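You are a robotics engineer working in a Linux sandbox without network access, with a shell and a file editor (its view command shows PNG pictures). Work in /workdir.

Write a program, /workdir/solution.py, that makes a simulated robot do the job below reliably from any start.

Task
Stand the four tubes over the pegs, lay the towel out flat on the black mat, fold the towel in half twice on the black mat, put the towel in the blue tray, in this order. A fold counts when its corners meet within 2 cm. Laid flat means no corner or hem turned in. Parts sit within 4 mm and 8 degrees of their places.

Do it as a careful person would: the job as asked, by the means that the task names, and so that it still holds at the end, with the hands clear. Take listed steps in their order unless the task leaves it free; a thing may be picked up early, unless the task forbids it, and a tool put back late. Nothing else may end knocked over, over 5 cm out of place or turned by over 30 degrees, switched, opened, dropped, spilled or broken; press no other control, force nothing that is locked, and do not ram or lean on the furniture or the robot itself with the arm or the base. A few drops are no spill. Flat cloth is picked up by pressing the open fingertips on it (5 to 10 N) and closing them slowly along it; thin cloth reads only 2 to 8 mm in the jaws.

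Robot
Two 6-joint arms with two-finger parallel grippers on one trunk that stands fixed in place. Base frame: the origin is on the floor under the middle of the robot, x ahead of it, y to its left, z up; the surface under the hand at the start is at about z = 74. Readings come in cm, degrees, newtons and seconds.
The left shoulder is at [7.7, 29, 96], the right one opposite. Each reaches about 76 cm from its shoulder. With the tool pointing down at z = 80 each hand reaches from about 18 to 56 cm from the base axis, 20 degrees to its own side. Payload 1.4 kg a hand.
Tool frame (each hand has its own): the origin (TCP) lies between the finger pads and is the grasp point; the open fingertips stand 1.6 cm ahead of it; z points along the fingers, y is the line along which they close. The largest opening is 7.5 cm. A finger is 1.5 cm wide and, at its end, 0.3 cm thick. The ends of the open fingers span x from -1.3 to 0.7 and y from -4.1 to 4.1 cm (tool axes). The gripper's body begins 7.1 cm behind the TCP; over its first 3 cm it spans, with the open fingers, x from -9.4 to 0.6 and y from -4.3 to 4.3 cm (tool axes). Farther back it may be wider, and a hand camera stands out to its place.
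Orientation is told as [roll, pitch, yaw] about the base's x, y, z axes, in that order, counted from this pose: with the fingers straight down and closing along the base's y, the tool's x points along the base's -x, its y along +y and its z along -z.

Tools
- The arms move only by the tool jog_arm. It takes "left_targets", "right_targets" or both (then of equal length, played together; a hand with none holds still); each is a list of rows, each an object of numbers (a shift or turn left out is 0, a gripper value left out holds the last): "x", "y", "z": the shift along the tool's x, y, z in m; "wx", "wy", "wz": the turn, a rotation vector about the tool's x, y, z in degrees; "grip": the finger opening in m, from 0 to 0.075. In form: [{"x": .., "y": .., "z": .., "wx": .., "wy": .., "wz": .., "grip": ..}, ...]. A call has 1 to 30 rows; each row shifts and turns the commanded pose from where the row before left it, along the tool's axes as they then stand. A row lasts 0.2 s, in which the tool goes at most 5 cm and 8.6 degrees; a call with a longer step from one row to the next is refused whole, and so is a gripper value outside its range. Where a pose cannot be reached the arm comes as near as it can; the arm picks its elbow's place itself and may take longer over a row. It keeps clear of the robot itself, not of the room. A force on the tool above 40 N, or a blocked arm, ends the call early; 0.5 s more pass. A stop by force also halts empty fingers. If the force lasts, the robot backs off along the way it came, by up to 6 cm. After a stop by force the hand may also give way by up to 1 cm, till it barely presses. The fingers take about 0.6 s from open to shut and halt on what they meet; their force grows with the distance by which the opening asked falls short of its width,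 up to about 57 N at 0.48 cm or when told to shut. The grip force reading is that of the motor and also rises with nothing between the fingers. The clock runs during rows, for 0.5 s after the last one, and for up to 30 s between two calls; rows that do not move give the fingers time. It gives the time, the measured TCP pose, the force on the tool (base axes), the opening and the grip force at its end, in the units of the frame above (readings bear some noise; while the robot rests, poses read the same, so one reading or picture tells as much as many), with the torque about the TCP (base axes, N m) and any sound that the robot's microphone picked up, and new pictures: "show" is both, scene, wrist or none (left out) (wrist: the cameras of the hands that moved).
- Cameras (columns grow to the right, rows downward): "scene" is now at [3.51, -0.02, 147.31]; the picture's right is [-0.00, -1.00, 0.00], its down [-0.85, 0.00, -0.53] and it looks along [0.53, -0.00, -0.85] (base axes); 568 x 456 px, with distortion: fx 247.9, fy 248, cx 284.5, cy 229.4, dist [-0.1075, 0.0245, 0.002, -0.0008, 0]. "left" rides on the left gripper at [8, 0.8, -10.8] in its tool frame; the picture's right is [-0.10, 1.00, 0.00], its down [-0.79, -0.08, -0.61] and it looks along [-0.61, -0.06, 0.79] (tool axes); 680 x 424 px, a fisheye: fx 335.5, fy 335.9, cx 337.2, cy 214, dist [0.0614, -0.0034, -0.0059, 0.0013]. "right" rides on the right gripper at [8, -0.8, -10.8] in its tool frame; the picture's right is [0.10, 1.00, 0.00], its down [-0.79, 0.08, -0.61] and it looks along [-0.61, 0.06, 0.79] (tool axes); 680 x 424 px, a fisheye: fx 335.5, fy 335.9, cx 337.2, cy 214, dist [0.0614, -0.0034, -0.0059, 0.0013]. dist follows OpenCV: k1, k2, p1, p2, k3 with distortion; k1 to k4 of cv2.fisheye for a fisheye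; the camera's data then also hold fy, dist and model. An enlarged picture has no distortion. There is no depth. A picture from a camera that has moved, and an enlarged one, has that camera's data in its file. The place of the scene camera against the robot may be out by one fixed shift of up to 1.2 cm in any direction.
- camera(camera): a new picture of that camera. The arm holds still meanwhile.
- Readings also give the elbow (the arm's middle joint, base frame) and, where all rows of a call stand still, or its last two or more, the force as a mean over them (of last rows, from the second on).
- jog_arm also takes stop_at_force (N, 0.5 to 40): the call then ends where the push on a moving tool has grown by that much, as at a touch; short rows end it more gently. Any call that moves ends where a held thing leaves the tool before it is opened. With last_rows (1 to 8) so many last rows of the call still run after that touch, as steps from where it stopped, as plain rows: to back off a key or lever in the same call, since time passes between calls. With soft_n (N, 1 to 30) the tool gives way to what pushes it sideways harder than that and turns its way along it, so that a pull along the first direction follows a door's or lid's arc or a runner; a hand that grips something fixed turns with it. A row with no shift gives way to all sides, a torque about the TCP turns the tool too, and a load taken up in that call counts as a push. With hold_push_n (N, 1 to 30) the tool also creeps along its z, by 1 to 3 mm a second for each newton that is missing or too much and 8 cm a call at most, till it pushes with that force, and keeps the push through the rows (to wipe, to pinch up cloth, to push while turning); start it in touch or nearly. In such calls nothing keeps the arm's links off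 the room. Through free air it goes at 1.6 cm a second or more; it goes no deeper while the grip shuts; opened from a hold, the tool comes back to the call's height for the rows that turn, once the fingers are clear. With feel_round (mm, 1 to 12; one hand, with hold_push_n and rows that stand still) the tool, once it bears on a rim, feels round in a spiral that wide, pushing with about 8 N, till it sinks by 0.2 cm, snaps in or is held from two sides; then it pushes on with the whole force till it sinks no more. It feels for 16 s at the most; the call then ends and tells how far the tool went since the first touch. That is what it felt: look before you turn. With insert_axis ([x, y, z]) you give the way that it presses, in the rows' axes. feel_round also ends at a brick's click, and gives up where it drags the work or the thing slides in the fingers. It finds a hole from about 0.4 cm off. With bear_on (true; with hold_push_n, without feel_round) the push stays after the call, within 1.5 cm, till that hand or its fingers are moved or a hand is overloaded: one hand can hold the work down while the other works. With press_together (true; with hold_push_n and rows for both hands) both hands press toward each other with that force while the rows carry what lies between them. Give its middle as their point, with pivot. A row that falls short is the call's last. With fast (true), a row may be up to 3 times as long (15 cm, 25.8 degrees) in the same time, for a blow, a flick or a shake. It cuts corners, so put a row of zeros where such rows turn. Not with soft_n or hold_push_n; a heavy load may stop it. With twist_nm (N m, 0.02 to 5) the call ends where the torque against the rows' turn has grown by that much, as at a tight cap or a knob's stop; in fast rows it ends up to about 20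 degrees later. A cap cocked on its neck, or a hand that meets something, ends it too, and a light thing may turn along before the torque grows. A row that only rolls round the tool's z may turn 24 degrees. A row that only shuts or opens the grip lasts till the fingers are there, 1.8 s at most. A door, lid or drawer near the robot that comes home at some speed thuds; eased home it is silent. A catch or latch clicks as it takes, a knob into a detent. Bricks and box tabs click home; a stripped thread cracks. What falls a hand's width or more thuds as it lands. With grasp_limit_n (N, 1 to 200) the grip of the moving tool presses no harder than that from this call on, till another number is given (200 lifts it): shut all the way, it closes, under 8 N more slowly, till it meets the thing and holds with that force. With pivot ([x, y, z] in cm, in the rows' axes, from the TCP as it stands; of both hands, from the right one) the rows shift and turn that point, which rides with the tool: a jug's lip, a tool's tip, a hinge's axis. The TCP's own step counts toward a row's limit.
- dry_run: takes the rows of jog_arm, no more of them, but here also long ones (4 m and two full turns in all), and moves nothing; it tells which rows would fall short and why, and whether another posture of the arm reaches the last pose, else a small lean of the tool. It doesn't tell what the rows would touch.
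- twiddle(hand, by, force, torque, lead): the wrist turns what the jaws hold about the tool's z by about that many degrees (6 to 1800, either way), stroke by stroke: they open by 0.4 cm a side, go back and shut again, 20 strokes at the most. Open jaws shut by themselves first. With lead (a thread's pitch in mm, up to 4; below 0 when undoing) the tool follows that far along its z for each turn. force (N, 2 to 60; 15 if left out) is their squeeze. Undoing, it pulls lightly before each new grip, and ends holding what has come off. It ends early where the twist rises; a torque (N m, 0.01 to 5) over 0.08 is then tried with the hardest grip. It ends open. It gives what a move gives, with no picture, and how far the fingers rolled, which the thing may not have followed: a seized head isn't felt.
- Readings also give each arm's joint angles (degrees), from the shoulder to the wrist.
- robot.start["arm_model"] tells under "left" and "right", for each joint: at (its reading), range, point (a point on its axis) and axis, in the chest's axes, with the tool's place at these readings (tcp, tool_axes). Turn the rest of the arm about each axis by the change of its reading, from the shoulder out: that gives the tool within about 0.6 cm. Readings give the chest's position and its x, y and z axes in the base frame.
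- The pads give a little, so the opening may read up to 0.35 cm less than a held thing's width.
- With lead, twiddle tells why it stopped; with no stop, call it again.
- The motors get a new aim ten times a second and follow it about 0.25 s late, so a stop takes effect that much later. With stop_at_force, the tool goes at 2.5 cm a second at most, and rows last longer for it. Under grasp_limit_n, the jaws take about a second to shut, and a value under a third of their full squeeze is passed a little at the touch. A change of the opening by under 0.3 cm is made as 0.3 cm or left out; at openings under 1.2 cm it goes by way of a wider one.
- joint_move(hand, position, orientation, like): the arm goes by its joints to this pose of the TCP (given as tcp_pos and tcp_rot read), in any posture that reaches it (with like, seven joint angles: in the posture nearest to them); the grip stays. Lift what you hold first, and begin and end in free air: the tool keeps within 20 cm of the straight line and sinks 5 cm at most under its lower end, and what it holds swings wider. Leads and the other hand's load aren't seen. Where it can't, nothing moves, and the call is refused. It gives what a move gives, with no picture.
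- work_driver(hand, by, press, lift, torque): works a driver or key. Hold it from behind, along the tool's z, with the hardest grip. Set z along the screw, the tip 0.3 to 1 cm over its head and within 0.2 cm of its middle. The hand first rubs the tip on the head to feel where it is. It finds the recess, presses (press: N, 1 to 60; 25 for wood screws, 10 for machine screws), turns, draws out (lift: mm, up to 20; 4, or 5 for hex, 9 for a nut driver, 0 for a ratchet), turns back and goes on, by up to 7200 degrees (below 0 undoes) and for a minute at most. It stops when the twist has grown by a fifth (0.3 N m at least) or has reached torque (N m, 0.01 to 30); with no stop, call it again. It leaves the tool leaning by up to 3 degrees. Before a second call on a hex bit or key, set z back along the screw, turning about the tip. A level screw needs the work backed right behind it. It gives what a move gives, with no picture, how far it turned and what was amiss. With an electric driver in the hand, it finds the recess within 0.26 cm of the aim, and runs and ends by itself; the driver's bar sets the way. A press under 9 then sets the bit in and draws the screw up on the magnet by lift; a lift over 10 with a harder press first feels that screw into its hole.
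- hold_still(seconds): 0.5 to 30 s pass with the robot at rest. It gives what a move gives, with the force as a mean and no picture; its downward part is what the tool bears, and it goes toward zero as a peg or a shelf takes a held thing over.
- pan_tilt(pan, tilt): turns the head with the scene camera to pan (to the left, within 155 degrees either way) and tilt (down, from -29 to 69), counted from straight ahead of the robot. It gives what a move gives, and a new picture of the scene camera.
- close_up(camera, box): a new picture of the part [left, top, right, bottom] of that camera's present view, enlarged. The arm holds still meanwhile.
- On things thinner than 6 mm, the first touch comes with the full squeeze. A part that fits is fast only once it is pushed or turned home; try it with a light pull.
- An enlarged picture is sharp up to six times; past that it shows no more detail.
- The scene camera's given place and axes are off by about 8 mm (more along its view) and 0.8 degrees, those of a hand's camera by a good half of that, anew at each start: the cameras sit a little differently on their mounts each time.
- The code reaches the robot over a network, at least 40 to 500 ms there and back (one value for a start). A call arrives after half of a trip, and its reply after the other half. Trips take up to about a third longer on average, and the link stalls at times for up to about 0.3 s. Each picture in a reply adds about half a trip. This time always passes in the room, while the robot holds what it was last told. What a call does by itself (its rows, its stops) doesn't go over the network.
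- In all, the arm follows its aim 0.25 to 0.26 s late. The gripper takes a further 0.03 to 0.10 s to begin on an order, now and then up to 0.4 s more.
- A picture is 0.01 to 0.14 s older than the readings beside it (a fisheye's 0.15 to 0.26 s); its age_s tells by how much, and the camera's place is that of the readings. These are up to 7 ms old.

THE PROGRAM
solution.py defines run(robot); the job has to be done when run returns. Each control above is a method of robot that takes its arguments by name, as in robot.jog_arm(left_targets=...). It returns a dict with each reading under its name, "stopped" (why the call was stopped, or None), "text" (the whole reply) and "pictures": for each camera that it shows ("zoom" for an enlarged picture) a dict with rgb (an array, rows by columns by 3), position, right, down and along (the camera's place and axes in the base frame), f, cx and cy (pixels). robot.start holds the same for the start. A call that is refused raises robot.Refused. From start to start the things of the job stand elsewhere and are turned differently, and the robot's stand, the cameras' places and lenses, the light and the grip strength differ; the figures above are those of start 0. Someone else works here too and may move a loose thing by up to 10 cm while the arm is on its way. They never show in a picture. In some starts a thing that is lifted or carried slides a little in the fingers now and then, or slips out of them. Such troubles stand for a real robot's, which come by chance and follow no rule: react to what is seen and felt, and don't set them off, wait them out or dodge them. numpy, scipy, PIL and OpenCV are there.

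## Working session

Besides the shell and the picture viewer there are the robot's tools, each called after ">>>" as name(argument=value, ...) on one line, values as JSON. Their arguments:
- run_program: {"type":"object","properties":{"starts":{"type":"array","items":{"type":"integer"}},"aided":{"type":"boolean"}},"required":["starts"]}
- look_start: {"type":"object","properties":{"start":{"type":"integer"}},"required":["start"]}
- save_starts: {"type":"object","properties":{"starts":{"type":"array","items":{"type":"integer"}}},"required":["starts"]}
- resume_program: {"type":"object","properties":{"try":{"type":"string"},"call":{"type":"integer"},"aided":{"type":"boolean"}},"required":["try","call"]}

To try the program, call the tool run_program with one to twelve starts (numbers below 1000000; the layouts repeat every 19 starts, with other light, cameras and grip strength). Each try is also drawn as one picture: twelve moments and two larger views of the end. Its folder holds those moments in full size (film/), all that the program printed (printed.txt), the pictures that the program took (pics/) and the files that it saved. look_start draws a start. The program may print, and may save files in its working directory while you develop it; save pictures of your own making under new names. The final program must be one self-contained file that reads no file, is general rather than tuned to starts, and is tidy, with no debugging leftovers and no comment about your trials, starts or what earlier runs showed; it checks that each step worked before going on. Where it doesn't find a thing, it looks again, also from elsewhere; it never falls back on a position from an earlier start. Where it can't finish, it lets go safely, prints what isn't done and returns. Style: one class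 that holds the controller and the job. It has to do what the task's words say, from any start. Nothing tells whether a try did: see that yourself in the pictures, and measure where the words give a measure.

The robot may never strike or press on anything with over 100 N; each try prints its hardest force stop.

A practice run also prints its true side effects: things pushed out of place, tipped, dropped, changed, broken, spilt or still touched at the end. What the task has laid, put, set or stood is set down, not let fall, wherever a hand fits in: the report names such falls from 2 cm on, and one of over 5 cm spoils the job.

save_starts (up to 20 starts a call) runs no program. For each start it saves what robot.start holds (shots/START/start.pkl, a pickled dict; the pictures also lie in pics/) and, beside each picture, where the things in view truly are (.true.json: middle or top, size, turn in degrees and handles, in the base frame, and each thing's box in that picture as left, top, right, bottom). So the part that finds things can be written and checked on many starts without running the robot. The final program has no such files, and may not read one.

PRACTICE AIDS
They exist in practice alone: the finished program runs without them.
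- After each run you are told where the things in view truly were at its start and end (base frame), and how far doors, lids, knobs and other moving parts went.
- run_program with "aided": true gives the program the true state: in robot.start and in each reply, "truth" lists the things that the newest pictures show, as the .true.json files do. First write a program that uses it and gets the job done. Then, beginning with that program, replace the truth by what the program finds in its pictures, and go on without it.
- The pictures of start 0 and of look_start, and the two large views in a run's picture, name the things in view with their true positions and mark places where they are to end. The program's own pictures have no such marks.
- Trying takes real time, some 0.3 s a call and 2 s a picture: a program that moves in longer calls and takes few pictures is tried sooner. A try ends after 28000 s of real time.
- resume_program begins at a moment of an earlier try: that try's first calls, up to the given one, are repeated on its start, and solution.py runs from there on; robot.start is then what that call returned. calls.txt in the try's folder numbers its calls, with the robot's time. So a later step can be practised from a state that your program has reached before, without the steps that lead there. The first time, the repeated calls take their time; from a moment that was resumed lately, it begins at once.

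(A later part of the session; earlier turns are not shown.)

View /workdir/pics/m1.png

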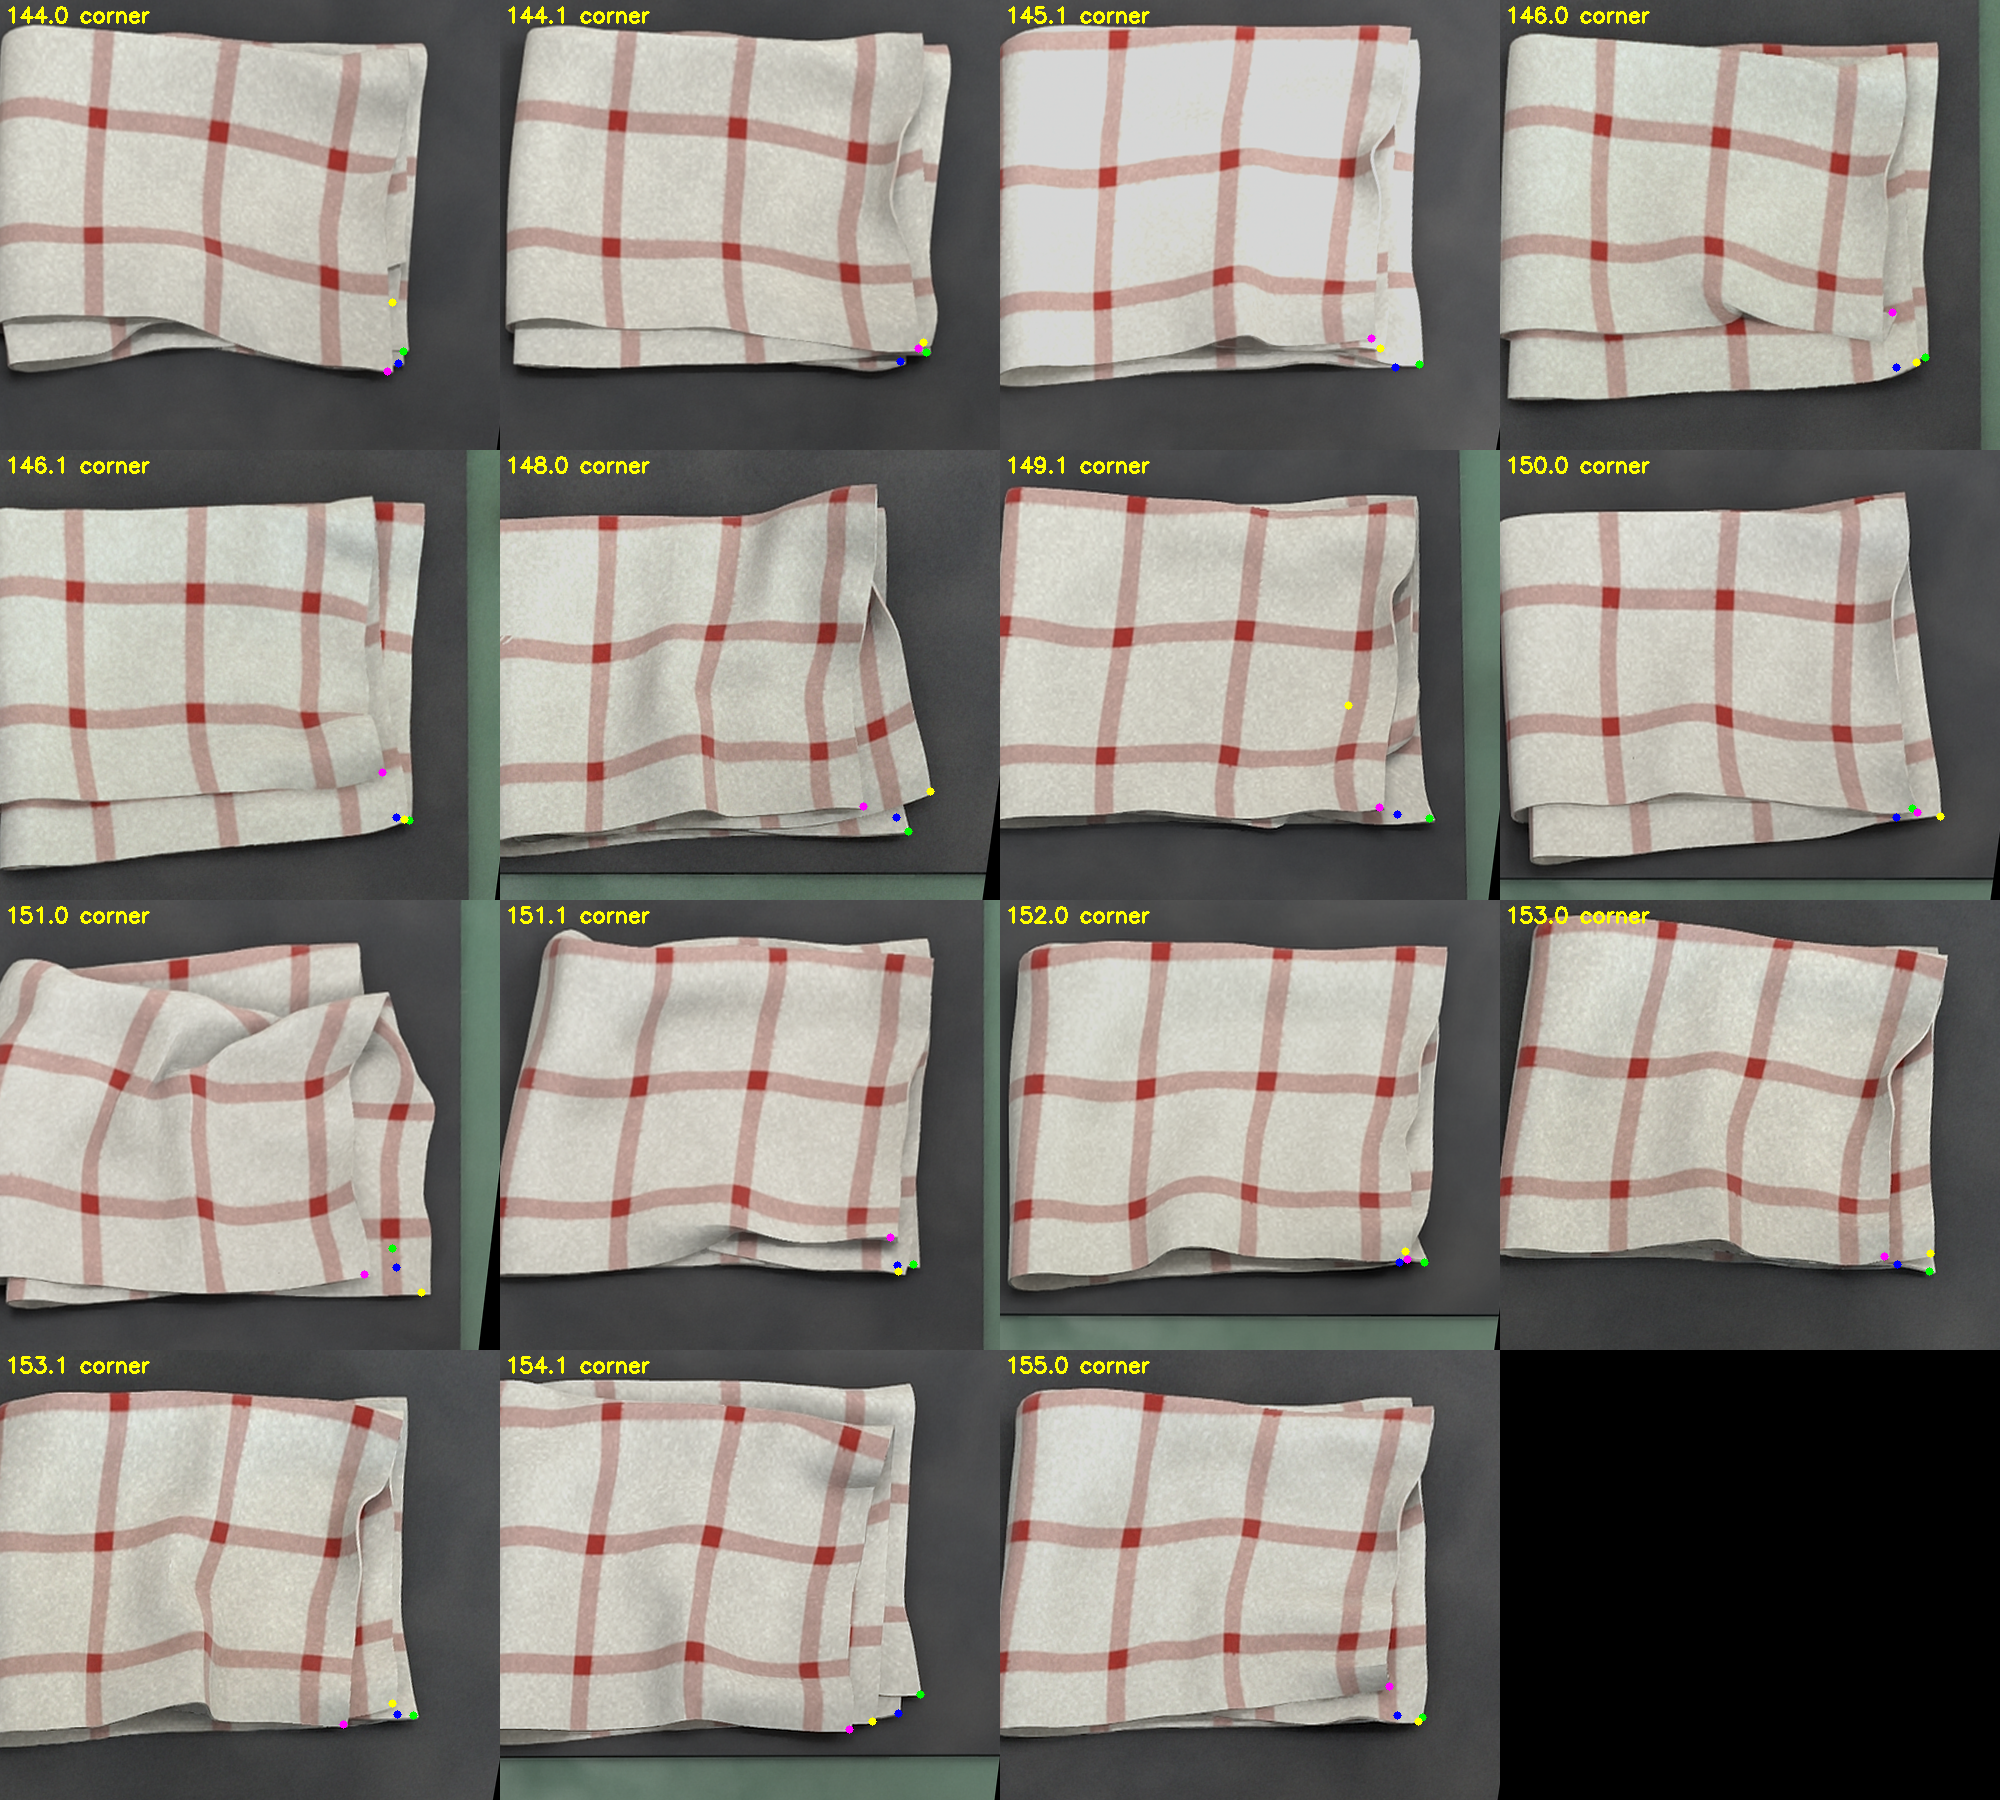

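View /workdir/pics/m.png

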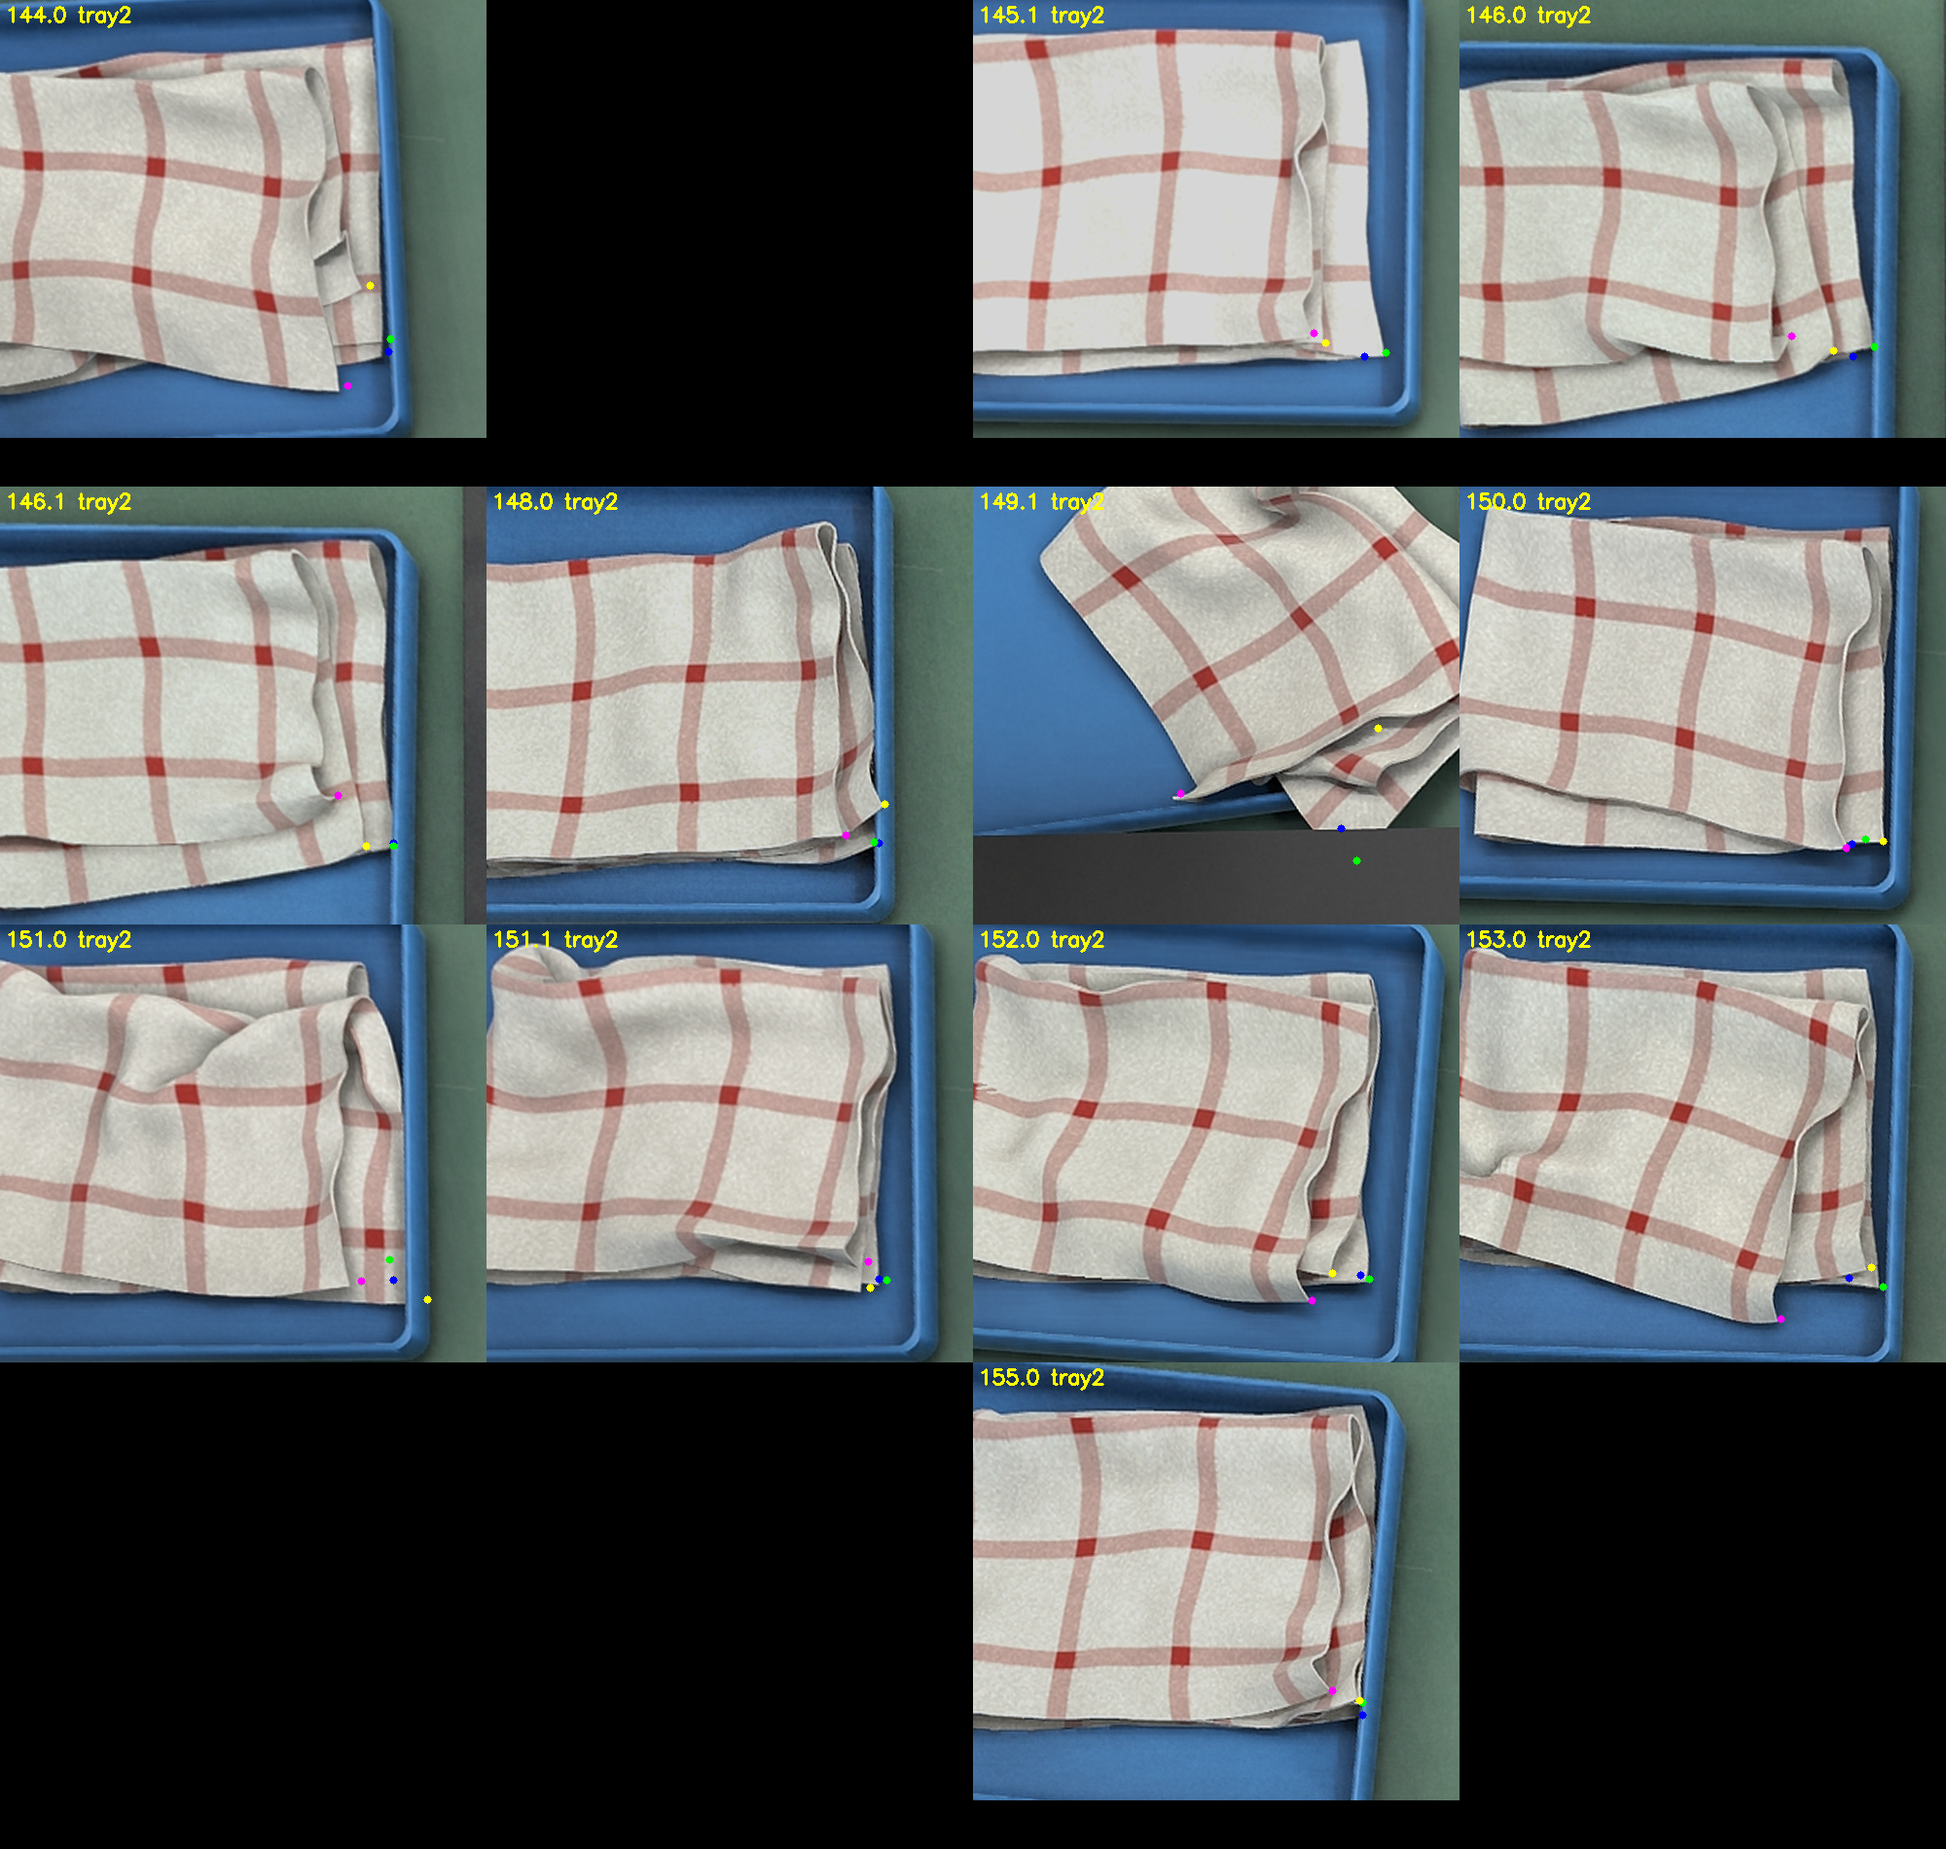

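```bash
cd /workdir/dev; cat t60.py; python3 t60.py '141_*' | cut -c1-190 | head -130
```

```text
from off import *
import re
from multiprocessing import Pool
def one(r):
    out=[]; j=job(r.split('/')[-1]); j.obstacles=list(j.obstacles.values()) if isinstance(j.obstacles,dict) else j.obstacles
    for l in open(r+'/log.txt'):
        m=re.search(r'shot (\S+) see (\[\[.*\]\]) ([\d.]+)',l)
        if m and float(m[3])>0.95:
            v=view(r+'/'+m[1]); T=np.array(json.loads(m[2])); middle, half = j.mat[:2] + [3, 0], j.mat[3:] + [6, 2.5]
            plan=j.towel_plan(v,middle,half,MAT_Z+.3); t=j.spread(plan)
            s=f"{r[-3:]} {m[1][2:6]} open {m[3]:4} area {plan['area']/AREA:.3f} "
            if t:
                c=t['corners']; off=(np.abs((c[:, :2] - j.mat[:2]) @ j.about(2, j.mat[2])[:2, :2]) - j.mat[3:]).max(0)
                lean=(c[2:] - c[:2]).mean(0) @ j.unit((c[::2] - c[1::2]).sum(0)); o=np.linalg.norm(c[:,None]-T,axis=2).argmin(1)
                s+=f"mat {j.mat[:2].round(0)} off {off.round(1)} x {c[:,0].round(1)} ymid {c[:,1].mean()-j.home()[1]:4.1f} lean {lean:4.1f} missing {t['missing'].round(1)} z {(T[o,2]-MAT_Z).round(1)} {'P' if j.well_placed(t,0.2) else '-'}{'F' if j.lies_flat(t,0.2) else '-'}"
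            else: s+=f'not spread {T[:,:2].tolist()}'
            out.append(s)
    return out
with Pool(6) as p:
    for o in p.map(one,sorted(glob.glob('runs/'+sys.argv[1]))): print('\n'.join(o))
144 0368 open 0.98 area 0.994 mat [39. -1.] off [-0.8 -3. ] x [30.5 30.5 56.5 55.3] ymid -0.5 lean  0.0 missing [-0.2  0.4  0.2 -0.2] z [0.5 1.  0.1 0.3] PF
144 0631 open 0.96 area 0.964 mat [39. -1.] off [-3.1 -3.2] x [27.6 28.9 52.7 54.3] ymid -0.5 lean -1.1 missing [1.5 0.2 0.7 0.1] z [2.3 0.9 0.1 0.1] P-
144 0655 open 0.99 area 0.994 mat [39. -1.] off [-2.5 -1.5] x [29.  29.7 53.9 54.9] ymid  0.4 lean  0.7 missing [0.4 0.6 0.  0.5] z [1.1 1.2 0.3 0.1] -F
144 0670 open 0.99 area 0.994 mat [39. -1.] off [-2.5 -1.5] x [28.9 29.7 53.9 54.9] ymid  0.4 lean  0.7 missing [ 0.4  0.5 -0.1  0.5] z [1.1 1.2 0.3 0.1] -F
144 0693 open 0.98 area 0.986 mat [39. -1.] off [-2.8 -3.1] x [29.4 28.  54.5 53.3] ymid -1.3 lean -0.8 missing [0.6 0.9 0.6 0.1] z [1.2 1.3 0.1 0.1] P-
144 0715 open 0.99 area 0.993 mat [39. -1.] off [-2.8 -3. ] x [29.4 28.  54.4 53.3] ymid -1.3 lean -0.9 missing [0.  0.2 0.5 0.1] z [1.1 1.1 0.1 0.1] PF
145 0302 open 0.99 area 0.992 mat [43. -6.] off [-3.7 -3. ] x [31.7 29.2 57.1 54.7] ymid -1.9 lean -0.9 missing [ 0.1  0.5  0.2 -0.2] z [0.5 0.1 0.1 0.4] PF
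145 0323 open 0.96 area 0.966 mat [43. -6.] off [-5.  -3.3] x [31.8 30.6 56.5 55.7] ymid -2.0 lean -1.5 missing [ 0.   0.5  0.  -0.3] z [0.4 0.1 0.1 0.5] P-
145 0347 open 0.98 area 0.969 not spread [[29.2, -20.5], [31.9, 11.4], [54.5, 13.7], [54.1, -18.9]]
145 0368 open 0.99 area 0.993 mat [43. -6.] off [-4.5 -2.4] x [30.1 29.9 55.6 54.9] ymid -0.5 lean -0.6 missing [ 1.   0.4  0.7 -0.5] z [1.3 0.1 0.1 0.8] P-
145 0387 open 0.99 area 0.997 mat [43. -6.] off [-4.2 -2.4] x [30.  29.7 55.6 54.9] ymid -0.5 lean -0.5 missing [ 0.6  0.4  0.7 -0.5] z [1.1 0.1 0.1 0.8] P-
145 0410 open 1.0  area 0.993 mat [43. -6.] off [-4.5 -1. ] x [29.9 30.3 55.3 55.7] ymid  1.0 lean  0.6 missing [ 0.9 -0.3  0.2  0.1] z [0.8 0.1 0.1 1.4] --
145 0434 open 1.0  area 0.995 mat [43. -6.] off [-5.  -2.6] x [31.  31.  56.5 56.3] ymid -0.6 lean -0.6 missing [ 1.2  0.4  0.7 -0.4] z [1.3 0.1 0.1 0.8] P-
145 0456 open 1.0  area 0.999 mat [43. -6.] off [-5.  -2.6] x [30.9 31.  56.5 56.3] ymid -0.6 lean -0.5 missing [ 0.6  0.4  0.7 -0.4] z [1.2 0.1 0.1 0.8] P-
145 0479 open 1.0  area 0.984 mat [43. -6.] off [-4.3 -1.8] x [31.  29.7 55.7 55.2] ymid  0.5 lean  1.0 missing [ 1.1 -0.2  0.1  0. ] z [0.7 0.2 0.1 1.4] --
145 0502 open 0.98 area 0.980 mat [43. -6.] off [-5.2 -2.3] x [31.  30.7 56.2 56. ] ymid -0.4 lean -0.9 missing [ 1.3  0.4  0.9 -0.4] z [1.2 0.1 0.1 0.8] P-
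145 0523 open 0.99 area 0.984 mat [43. -6.] off [-5.1 -2.3] x [31.  30.6 56.2 56. ] ymid -0.4 lean -0.9 missing [ 0.9  0.3  0.9 -0.4] z [1.2 0.1 0.1 0.8] P-
145 0546 open 0.97 area 0.961 mat [43. -6.] off [-4.8 -1.4] x [31.4 30.3 55.7 55.2] ymid  0.7 lean  1.5 missing [ 1.  -0.2  0.1 -0.1] z [0.7 0.4 0.1 1.2] --
145 0568 open 1.0  area 0.993 mat [43. -6.] off [-4.5 -2.4] x [31.6 31.2 57.  56.3] ymid -0.6 lean -0.9 missing [ 0.9  0.4  0.6 -0.5] z [1.3 0.1 0.1 1. ] P-
145 0585 open 1.0  area 0.996 mat [43. -6.] off [-4.5 -2.4] x [31.4 31.  57.  56.3] ymid -0.6 lean -0.8 missing [ 0.8  0.4  0.7 -0.5] z [1.2 0.1 0.1 1. ] P-
146 0270 open 1.0  area 0.996 not spread [[58.4, 23.0], [28.3, 8.0], [39.5, -14.5], [68.9, 0.2]]
146 0292 open 0.99 area 0.989 mat [42.  4.] off [-3.7 -1.3] x [31.1 29.8 56.5 55.5] ymid -1.3 lean -0.7 missing [0.8 1.3 0.1 0.3] z [1.7 0.1 1.  0.3] P-
146 0313 open 0.99 area 0.997 mat [42.  4.] off [-3.8 -1.3] x [31.  29.6 56.4 55.3] ymid -1.3 lean -0.5 missing [ 0.5  1.3 -0.   0.2] z [1.3 0.1 1.  0.3] P-
146 0334 open 0.99 area 0.993 mat [42.  4.] off [-3.  -0.6] x [31.3 29.6 57.2 54.8] ymid -1.7 lean -0.7 missing [ 0.4  1.3  0.8 -0. ] z [1.3 0.1 0.6 1. ] P-
146 0353 open 0.99 area 0.996 mat [42.  4.] off [-3.  -0.5] x [31.5 29.6 57.2 54.8] ymid -1.7 lean -0.6 missing [0.3 1.5 0.8 0.1] z [1.3 0.1 0.6 0.9] P-
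146 0379 open 1.0  area 1.005 mat [42.  4.] off [-4.7 -3. ] x [28.9 28.9 54.3 54.7] ymid -0.0 lean  0.6 missing [ 1.   0.3 -0.2  0.9] z [0.5 0.1 0.1 1.6] --
146 0402 open 1.0  area 1.005 mat [42.  4.] off [-3.5 -1.8] x [31.  30.4 56.7 55.8] ymid -1.1 lean -0.4 missing [1.2 0.6 0.2 0.2] z [1.3 0.1 1.1 0.3] P-
146 0424 open 1.0  area 1.008 mat [42.  4.] off [-3.4 -1.8] x [31.  30.4 56.8 55.8] ymid -1.1 lean -0.4 missing [0.5 0.4 0.1 0.2] z [1.3 0.1 1.1 0.3] PF
146 0643 open 0.97 area 0.974 not spread [[55.3, 20.6], [56.2, -12.2], [32.8, -11.7], [30.3, 17.1]]
146 0672 open 0.99 area 0.990 mat [42.  4.] off [-2.5 -2.5] x [31.2 32.1 56.7 57.8] ymid -1.0 lean -1.1 missing [1.  0.1 0.4 0.3] z [1.2 0.1 1.1 0.1] P-
146 0691 open 1.0  area 0.994 mat [42.  4.] off [-2.6 -2.5] x [31.1 32.1 56.8 57.8] ymid -1.0 lean -1.2 missing [0.7 0.1 0.4 0.3] z [1.2 0.1 1.1 0.1] PF
147 0401 open 0.99 area 0.990 mat [43.  3.] off [-4.7 -3.3] x [29.4 30.4 55.1 55.9] ymid  1.3 lean  1.2 missing [ 0.2  1.5 -0.2  0.4] z [0.1 1.3 0.3 0.1] --
147 0425 open 1.0  area 1.005 mat [43.  3.] off [-4.9 -2.5] x [30.2 29.2 55.5 54.8] ymid -0.6 lean -0.6 missing [ 0.2  1.5 -0.2  0.1] z [0.5 1.6 1.1 0.1] P-
147 0445 open 1.0  area 1.007 mat [43.  3.] off [-4.9 -2.5] x [30.2 29.2 55.6 54.9] ymid -0.6 lean -0.6 missing [ 0.2  0.9 -0.1  0.2] z [0.5 1.3 1.1 0.1] P-
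147 0488 open 0.99 area 0.995 mat [43.  3.] off [-3.5 -2.4] x [31.  31.2 56.9 57.1] ymid -0.9 lean -0.8 missing [0.2 1.4 1.3 0.6] z [1.1 1.6 0.1 0.1] P-
147 0508 open 0.99 area 0.996 mat [43.  3.] off [-3.6 -2.4] x [31.1 31.3 56.9 57. ] ymid -0.9 lean -0.9 missing [0.1 0.9 1.3 0.5] z [1.1 1.3 0.1 0.1] P-
147 0530 open 0.97 area 0.967 mat [43.  3.] off [-3.2 -1.8] x [31.4 32.2 57.  57.4] ymid -1.4 lean -1.4 missing [0.2 0.8 1.3 1.5] z [1.3 1.3 0.1 0.1] P-
147 0549 open 0.96 area 0.966 mat [43.  3.] off [-3.2 -1.9] x [31.4 32.2 56.9 57.4] ymid -1.4 lean -1.5 missing [0.2 0.7 1.3 1.5] z [1.3 1.2 0.1 0.1] P-
147 0572 open 1.0  area 1.007 mat [43.  3.] off [-3.6 -3.4] x [30.3 31.2 56.1 57. ] ymid -0.1 lean -0.6 missing [-0.3  1.3  1.   0.7] z [0.6 2.  0.1 0.1] P-
147 0593 open 1.0  area 1.011 mat [43.  3.] off [-3.6 -3.4] x [30.3 31.3 56.1 57. ] ymid -0.0 lean -0.7 missing [-0.3  0.5  1.   0.7] z [0.6 1.  0.1 0.1] P-
147 0614 open 0.97 area 0.977 mat [43.  3.] off [-4.9 -2.8] x [30.4 30.7 55.9 55.7] ymid -0.2 lean  1.2 missing [ 0.9  1.3 -0.2  0.3] z [0.9 1.5 0.1 0.1] --
147 0638 open 0.99 area 0.998 mat [43.  3.] off [-4.5 -3.2] x [29.2 30.5 54.7 55.9] ymid -0.2 lean -0.6 missing [0.4 1.1 1.  0.4] z [1.3 1.3 0.1 0.1] P-
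147 0660 open 0.99 area 1.000 mat [43.  3.] off [-4.5 -3.2] x [29.2 30.5 54.8 55.9] ymid -0.2 lean -0.6 missing [0.4 0.6 1.  0.5] z [1.3 1.1 0.1 0.1] P-
147 0681 open 0.99 area 0.990 mat [43.  3.] off [-3.5 -2.8] x [31.8 31.2 57.4 56.7] ymid -0.5 lean  1.0 missing [ 0.8  1.2 -0.2  0.5] z [0.8 1.4 0.1 0.1] --
147 0712 open 1.0  area 1.009 mat [43.  3.] off [-3.4 -2.5] x [31.1 31.5 56.9 57.2] ymid -0.9 lean -0.8 missing [0.2 1.6 1.1 0.4] z [1.  1.2 0.1 0.1] P-
147 0731 open 1.0  area 1.012 mat [43.  3.] off [-3.4 -2.5] x [31.  31.4 56.9 57.2] ymid -0.9 lean -0.8 missing [0.3 0.9 1.1 0.4] z [1.  1.4 0.1 0.1] P-
147 0755 open 0.99 area 0.993 mat [43.  3.] off [-3.7 -3.2] x [31.4 31.8 56.8 57. ] ymid  0.3 lean  0.9 missing [ 0.8  0.3 -0.3  0.6] z [0.7 1.1 0.1 0.1] -F
147 0779 open 0.99 area 0.997 mat [43.  3.] off [-4.6 -2.8] x [29.2 30.  54.4 55.5] ymid -0.7 lean -0.7 missing [0.4 1.4 1.1 0.2] z [0.7 1.6 0.1 0.1] P-
147 0797 open 0.99 area 0.999 mat [43.  3.] off [-4.5 -2.8] x [29.1 29.9 54.4 55.5] ymid -0.6 lean -0.8 missing [0.5 1.  1.1 0.2] z [0.7 1.5 0.1 0.1] P-
147 0822 open 0.98 area 0.997 mat [43.  3.] off [-2.9 -2.9] x [31.7 32.4 57.  57.7] ymid  0.2 lean  0.8 missing [0.7 0.8 0.2 0.6] z [0.6 1.4 0.1 0.1] -F
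148 0305 open 0.99 area 0.991 mat [48. -2.] off [-0.2 -0.2] x [30.2 31.8 55.9 57.1] ymid  1.4 lean  0.6 missing [ 1.4  0.4 -0.1  0.8] z [1.3 0.6 0.1 0.8] --
148 0326 open 0.99 area 0.981 mat [48. -2.] off [-0.6 -1. ] x [30.6 31.8 55.7 57.5] ymid  1.2 lean -0.7 missing [ 0.7  0.4  0.4 -0.2] z [1.6 0.4 0.2 0.5] PF
148 0347 open 0.99 area 0.985 mat [48. -2.] off [-0.3 -1. ] x [30.3 31.8 55.8 57.5] ymid  1.2 lean -0.7 missing [ 0.2  0.4  0.4 -0.2] z [0.5 0.4 0.2 0.5] PF
148 0707 open 0.99 area 0.984 mat [48. -2.] off [-1.2 -0.9] x [31.1 32.  56.4 57.2] ymid  1.0 lean  0.8 missing [1.7 1.  0.2 0.1] z [1.8 1.2 0.1 1.2] --
148 0730 open 1.0  area 1.001 mat [48. -2.] off [-0.4 -2.2] x [30.4 31.3 55.9 56.6] ymid  0.2 lean -0.7 missing [ 0.9  0.1  0.8 -0.2] z [1.2 0.1 0.1 0.2] P-
148 0752 open 1.0  area 1.003 mat [48. -2.] off [-0.4 -2.2] x [30.4 31.1 55.9 56.7] ymid  0.2 lean -0.6 missing [ 0.5  0.3  0.8 -0.2] z [0.9 0.1 0.1 0.2] P-
148 0775 open 1.0  area 0.982 mat [48. -2.] off [-0.6 -1.7] x [30.6 31.  56.  56. ] ymid  0.5 lean  0.7 missing [ 1.7  1.   0.2 -0.3] z [1.6 1.3 0.1 1. ] --
148 0827 open 0.98 area 0.987 mat [48. -2.] off [-1.9 -2. ] x [32.2 31.9 57.1 57.2] ymid  0.1 lean  0.7 missing [1.1 1.2 0.1 0.1] z [1.  1.3 0.1 1.4] --
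149 0265 open 0.97 area 0.976 not spread [[35.4, -15.3], [25.0, 14.7], [48.3, 23.5], [57.7, -8.1]]
149 0288 open 1.0  area 1.011 mat [38.  4.] off [-0.7 -2.3] x [29.4 28.6 55.3 54.3] ymid -0.4 lean -0.7 missing [ 0.2  1.   0.7 -0.3] z [0.6 0.8 0.1 0.8] P-
149 0309 open 1.0  area 1.013 mat [38.  4.] off [-0.7 -2.3] x [29.3 28.4 55.3 54.4] ymid -0.4 lean -0.6 missing [ 0.2  0.7  0.7 -0.3] z [0.6 1.2 0.1 0.8] P-
149 0324 open 0.97 area 0.986 mat [38.  4.] off [-0.7 -2.5] x [29.3 30.2 54.7 55.9] ymid -0.6 lean -1.3 missing [0.2 0.7 0.5 0.6] z [0.4 1.2 0.2 0.1] PF
149 0346 open 0.97 area 0.987 mat [38.  4.] off [-0.8 -2.5] x [29.3 30.1 54.7 55.8] ymid -0.6 lean -1.2 missing [0.2 0.7 0.4 0.5] z [0.4 1.1 0.2 0.1] PF
149 0467 open 1.0  area 0.999 not spread [[26.1, 9.5], [56.9, 23.3], [67.8, 0.2], [37.4, -13.6]]
149 0490 open 1.0  area 1.028 mat [38.  4.] off [-1.6 -3.4] x [28.4 28.6 54.4 54.6] ymid -0.0 lean  0.4 missing [-0.2 -0.2 -0.2  0.2] z [0.5 0.4 1.  0.1] -F
149 0523 open 1.0  area 1.013 mat [38.  4.] off [-0.8 -1. ] x [29.5 28.7 55.3 54.4] ymid -1.6 lean -0.5 missing [-0.1  1.1 -0.1 -0.2] z [0.2 1.  0.1 0.1] P-
149 0543 open 1.0  area 1.014 mat [38.  4.] off [-0.8 -1.1] x [29.4 28.7 55.3 54.4] ymid -1.6 lean -0.5 missing [-0.1  0.6 -0.1 -0.3] z [0.2 1.2 0.1 0.1] PF
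150 0270 open 0.98 area 0.966 not spread [[56.3, 16.9], [26.6, 2.8], [37.1, -19.1], [65.6, -6.1]]
150 0296 open 1.0  area 0.994 not spread [[26.2, 2.2], [56.1, 15.7], [66.9, -7.5], [36.3, -20.3]]
150 0319 open 1.0  area 0.982 not spread [[56.3, 16.0], [27.2, 1.9], [36.2, -21.1], [66.0, -7.1]]
150 0340 open 0.97 area 0.946 not spread [[30.6, 16.4], [31.1, -15.2], [56.1, -16.7], [55.4, 16.6]]
150 0362 open 0.99 area 1.000 mat [48. -2.] off [-1.2 -1.8] x [31.  31.5 56.5 57.2] ymid  0.2 lean  0.5 missing [ 0.7  0.1 -0.2  0.4] z [0.8 0.4 0.6 0.6] -F
150 0386 open 0.99 area 0.985 mat [48. -2.] off [-1.3 -2.8] x [31.1 31.6 56.3 56.5] ymid -0.3 lean -0.4 missing [-0.2  0.5  0.5 -0.1] z [0.9 0.8 0.1 0.6] PF
150 0688 open 0.98 area 0.970 mat [48. -2.] off [-0.3 -2.6] x [30.1 31.  55.2 56.2] ymid -0.1 lean -1.0 missing [ 0.9  0.5  0.8 -0.2] z [1.5 0.5 0.3 0.6] --
150 0713 open 1.0  area 0.987 mat [48. -2.] off [-2.1 -1.6] x [31.8 32.7 57.1 58. ] ymid  0.3 lean  0.7 missing [ 1.1  0.2 -0.1  0.2] z [1.3 0.3 0.1 1.2] --
151 0262 open 0.99 area 1.019 mat [38.  4.] off [-0.8 -3.9] x [27.6 29.4 53.5 55.6] ymid  1.1 lean -0.0 missing [ 0.9 -0.2  0.3  0.5] z [1.  0.1 0.1 0.1] P-
151 0281 open 0.99 area 1.020 mat [38.  4.] off [-0.8 -3.9] x [27.6 29.4 53.5 55.6] ymid  1.1 lean -0.0 missing [ 0.5 -0.2  0.3  0.5] z [0.8 0.1 0.1 0.1] PF
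151 0559 open 1.0  area 1.015 mat [38.  4.] off [-1.3 -3.2] x [29.4 28.7 55.2 54.4] ymid -0.2 lean  1.0 missing [ 0.6  0.1 -0.   0.3] z [0.9 0.1 0.1 1. ] -F
151 0582 open 0.99 area 1.002 mat [38.  4.] off [-2.8 -1.3] x [28.6 27.3 53.6 52.9] ymid -1.4 lean -1.0 missing [ 0.3  0.4  0.4 -0.3] z [0.8 0.4 0.1 0.6] PF
152 0300 open 0.97 area 0.976 mat [48. -1.] off [-1.5 -3.2] x [31.3 31.8 56.7 57.2] ymid -0.8 lean -0.5 missing [1.1 1.2 1.1 0.1] z [1.3 1.4 0.3 0.7] P-
152 0320 open 0.97 area 0.982 mat [48. -1.] off [-1.4 -3.2] x [31.2 31.7 56.7 57.1] ymid -0.8 lean -0.5 missing [0.4 1.  1.1 0.1] z [1.  1.4 0.3 0.7] P-
152 0341 open 0.97 area 0.958 mat [48. -1.] off [-0.2 -2. ] x [30.  30.3 54.6 54.7] ymid  0.0 lean  0.8 missing [0.8 0.5 0.4 0.6] z [1.6 1.2 0.1 0.1] --
152 0362 open 0.99 area 0.980 mat [48. -1.] off [-1.7 -2.5] x [31.6 31.4 57.  56.8] ymid -0.7 lean -0.9 missing [ 1.2  1.5  1.1 -0. ] z [1.3 1.3 0.1 0.2] P-
152 0382 open 0.99 area 0.987 mat [48. -1.] off [-1.8 -2.5] x [31.6 31.5 57.  56.8] ymid -0.7 lean -0.9 missing [ 0.4  1.   1.1 -0. ] z [1.  1.3 0.1 0.2] P-
152 0403 open 0.97 area 0.947 not spread [[31.7, -15.6], [31.5, 16.1], [55.0, 18.7], [54.8, -14.7]]
152 0425 open 0.99 area 0.975 mat [48. -1.] off [-1.5 -2.6] x [31.7 31.2 57.1 56.5] ymid -0.8 lean -0.8 missing [ 1.   1.3  1.1 -0.1] z [1.3 1.3 0.5 0.2] P-
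152 0446 open 0.99 area 0.984 mat [48. -1.] off [-1.5 -2.6] x [31.6 31.2 57.1 56.5] ymid -0.8 lean -0.8 missing [ 0.4  0.8  1.1 -0.1] z [1.1 1.3 0.5 0.2] P-
152 0469 open 0.97 area 0.955 mat [48. -1.] off [-1.9 -2.1] x [31.7 31.8 56.5 55.9] ymid  0.2 lean  0.6 missing [0.8 0.5 0.2 0.7] z [1.3 1.3 0.1 0.1] --
152 0492 open 0.98 area 0.967 mat [48. -1.] off [-1.6 -2.6] x [31.5 31.3 56.7 56.5] ymid -0.7 lean -0.9 missing [ 1.2  1.5  0.9 -0.2] z [1.3 1.3 0.7 0.2] P-
152 0513 open 0.99 area 0.977 mat [48. -1.] off [-1.6 -2.6] x [31.5 31.3 56.7 56.5] ymid -0.6 lean -0.9 missing [ 0.2  0.8  0.9 -0.2] z [1.  1.3 0.7 0.2] P-
152 0536 open 0.97 area 0.951 mat [48. -1.] off [-2.  -1.8] x [32.  31.7 56.  55.7] ymid  0.3 lean  0.8 missing [ 0.6  0.7 -0.   0.6] z [1.3 1.3 0.1 0.1] --
152 0559 open 0.99 area 0.972 mat [48. -1.] off [-2.2 -2.6] x [32.  31.9 57.1 57. ] ymid -0.6 lean -0.9 missing [ 1.3  1.3  0.6 -0.1] z [1.4 1.2 0.6 0.2] P-
152 0581 open 1.0  area 0.983 mat [48. -1.] off [-2.1 -2.5] x [31.9 31.8 57.1 57. ] ymid -0.6 lean -0.9 missing [ 0.2  0.8  0.6 -0.1] z [0.9 1.3 0.6 0.2] PF
153 0272 open 0.99 area 1.002 mat [42. -6.] off [-3.3 -3.4] x [31.5 29.3 57.2 54.9] ymid -2.1 lean -0.3 missing [ 0.3  0.4 -0.1  0.4] z [0.6 0.8 0.5 0.1] PF
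153 0517 open 1.0  area 0.992 not spread [[25.2, -1.4], [55.9, 11.7], [65.8, -10.9], [36.6, -21.4]]
153 0540 open 0.98 area 0.977 mat [42. -6.] off [-3.7 -2.2] x [31.3 30.9 56.3 57. ] ymid  0.1 lean  0.5 missing [ 0.7 -0.3  0.4  1.2] z [1.1 0.1 0.1 0.1] --
153 0560 open 0.98 area 0.986 mat [42. -6.] off [-4.1 -2.9] x [30.9 30.5 56.4 55.7] ymid -0.3 lean  0.4 missing [ 0.8  0.2 -0.   1. ] z [1.3 1.5 0.1 0.2] --
153 0573 open 0.97 area 0.982 mat [42. -6.] off [-3.6 -2.7] x [31.1 30.2 56.8 55.7] ymid -0.1 lean  1.1 missing [0.8 0.2 0.6 1.1] z [1.3 1.1 0.1 0.1] --
153 0594 open 0.97 area 0.972 mat [42. -6.] off [-4.2 -2.9] x [30.6 29.1 56.2 54.7] ymid -0.2 lean  1.1 missing [0.4 0.3 0.  0.8] z [1.1 0.1 0.1 0.1] --
153 0620 open 1.0  area 1.002 mat [42. -6.] off [-3.9 -2.8] x [30.9 31.1 56.5 56.8] ymid -0.8 lean -0.9 missing [ 1.4  1.   0.2 -0.3] z [1.3 1.6 0.1 0.6] P-
153 0643 open 1.0  area 1.006 mat [42. -6.] off [-3.9 -2.8] x [30.9 31.1 56.5 56.8] ymid -0.7 lean -0.9 missing [ 0.6  0.6  0.2 -0.3] z [1.1 1.3 0.1 0.6] PF
154 0301 open 0.98 area 0.977 mat [49. -1.] off [-0.8 -2. ] x [31.7 31.4 56.6 56.2] ymid  0.3 lean  0.8 missing [ 0.5  1.  -0.1  0.6] z [0.5 1.5 0.1 0.1] --
154 0323 open 0.98 area 0.976 mat [49. -1.] off [-1.8 -2.7] x [32.6 32.4 58.3 56.9] ymid -1.2 lean -1.0 missing [ 0.1  1.3  0.4 -0.1] z [0.2 0.9 0.1 0.7] P-
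154 0343 open 0.99 area 0.990 mat [49. -1.] off [-1.  -2.7] x [32.6 31.5 58.3 56.9] ymid -1.1 lean -0.7 missing [ 0.1  0.4  0.5 -0.1] z [0.2 0.7 0.1 0.7] PF
154 0362 open 0.98 area 0.977 mat [49. -1.] off [-1.1 -2.7] x [32.7 31.7 58.3 56.9] ymid -1.1 lean -0.7 missing [0.1 0.5 0.5 0. ] z [0.2 0.7 0.1 1. ] P-
154 0384 open 0.98 area 0.970 mat [49. -1.] off [-1.2 -1.6] x [31.6 31.8 56.1 56.7] ymid  0.2 lean  0.8 missing [1.2 0.  0.1 0.4] z [1.3 0.8 0.1 0.1] --
154 0430 open 0.97 area 0.968 mat [49. -1.] off [-1.5 -1.2] x [32.1 32.  56.7 57.3] ymid  0.6 lean  1.0 missing [ 1.3 -0.2  0.1  0.9] z [1.3 0.2 0.1 0.1] --
154 0476 open 0.99 area 0.980 mat [49. -1.] off [-1.3 -1.9] x [32.6 31.8 57.4 57.2] ymid  0.1 lean  0.9 missing [ 1.3 -0.2 -0.   0.9] z [1.2 0.3 0.1 0.1] --
154 0502 open 1.0  area 0.994 mat [49. -1.] off [-1.5 -2.5] x [31.9 32.1 57.4 57.3] ymid -0.5 lean -0.8 missing [ 1.4  0.9  0.5 -0.4] z [1.4 0.9 0.1 0.9] P-
154 0523 open 1.0  area 1.002 mat [49. -1.] off [-1.4 -2.3] x [31.9 31.9 57.4 57.3] ymid -0.4 lean -0.8 missing [ 0.5  0.3  0.6 -0.4] z [1.2 0.7 0.1 0.9] PF
155 0244 open 0.98 area 0.967 not spread [[38.7, -22.7], [67.6, -6.1], [57.1, 15.6], [28.6, -0.5]]
155 0312 open 1.0  area 0.995 mat [43. -2.] off [-4.6 -2.5] x [30.3 30.2 56.  55.7] ymid -0.2 lean -0.6 missing [-0.1  1.3  0.8  0.1] z [0.6 1.4 0.1 0.6] P-
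155 0331 open 1.0  area 0.999 mat [43. -2.] off [-4.6 -2.5] x [30.3 30.2 56.  55.7] ymid -0.2 lean -0.6 missing [-0.1  0.6  0.8  0.1] z [0.6 1.1 0.1 0.6] P-
155 0354 open 0.98 area 0.971 mat [43. -2.] off [-2.1  0.3] x [27.7 29.1 52.1 54.2] ymid  1.3 lean  1.4 missing [1.6 1.3 0.2 0.2] z [1.1 1.3 0.1 0.1] --
155 0375 open 0.99 area 0.972 mat [43. -2.] off [-3.7 -0.4] x [29.4 32.  54.  57.1] ymid  1.0 lean -0.3 missing [0.9 0.9 0.9 0.1] z [1.3 1.3 0.1 0.5] P-
155 0396 open 1.0  area 0.983 mat [43. -2.] off [-3.3 -0.4] x [29.  31.7 54.  57.1] ymid  1.0 lean -0.4 missing [0.3 0.8 0.8 0.1] z [1.  1.2 0.1 0.5] P-
155 0422 open 0.97 area 0.963 mat [43. -2.] off [-3.8 -0.4] x [29.5 30.9 54.9 55.6] ymid  0.9 lean  1.0 missing [1.6 1.7 0.2 0.2] z [1.5 1.3 0.1 0.1] --
155 0448 open 0.99 area 0.976 mat [43. -2.] off [-4.3 -2. ] x [30.  31.4 55.3 56.4] ymid  0.1 lean -0.4 missing [ 1.2  1.2  0.8 -0.1] z [1.4 1.3 0.1 0.4] P-
155 0469 open 0.99 area 0.986 mat [43. -2.] off [-4.1 -2. ] x [29.8 31.4 55.3 56.5] ymid  0.1 lean -0.6 missing [ 0.5  0.7  0.7 -0.1] z [1.2 1.2 0.1 0.4] P-
155 0495 open 0.98 area 0.981 mat [43. -2.] off [-5.2 -2.4] x [30.9 30.4 56.5 55. ] ymid -0.3 lean  0.7 missing [ 1.1  1.1 -0.   0.3] z [1.1 1.3 0.1 0.1] --
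155 0519 open 0.97 area 0.952 not spread [[56.2, -14.5], [52.0, 17.3], [30.6, 15.9], [32.2, -17.0]]
155 0544 open 0.98 area 0.971 not spread [[31.9, -17.1], [31.4, 15.0], [55.9, 16.8], [54.6, -16.4]]
155 0573 open 0.98 area 0.970 mat [43. -2.] off [-2.   0.6] x [27.7 31.1 52.  56.3] ymid  1.8 lean -0.2 missing [0.9 1.3 1.3 0.1] z [1.3 1.3 0.1 0.5] --
155 0599 open 0.98 area 0.963 mat [43. -2.] off [-4.7 -1.6] x [30.3 31.  55.6 55.6] ymid  0.4 lean  0.6 missing [1.  1.5 0.4 0.5] z [1.1 1.2 0.1 0.1] --
155 0625 open 0.99 area 0.987 mat [43. -2.] off [-4.4 -2.6] x [30.1 30.2 55.4 55.5] ymid -0.2 lean -0.6 missing [ 1.1  1.   0.7 -0.2] z [1.3 1.2 0.1 0.6] P-
155 0646 open 1.0  area 0.997 mat [43. -2.] off [-4.3 -2.6] x [30.  30.2 55.4 55.5] ymid -0.2 lean -0.6 missing [ 0.6  0.4  0.7 -0.2] z [1.3 0.9 0.1 0.6] P-
```

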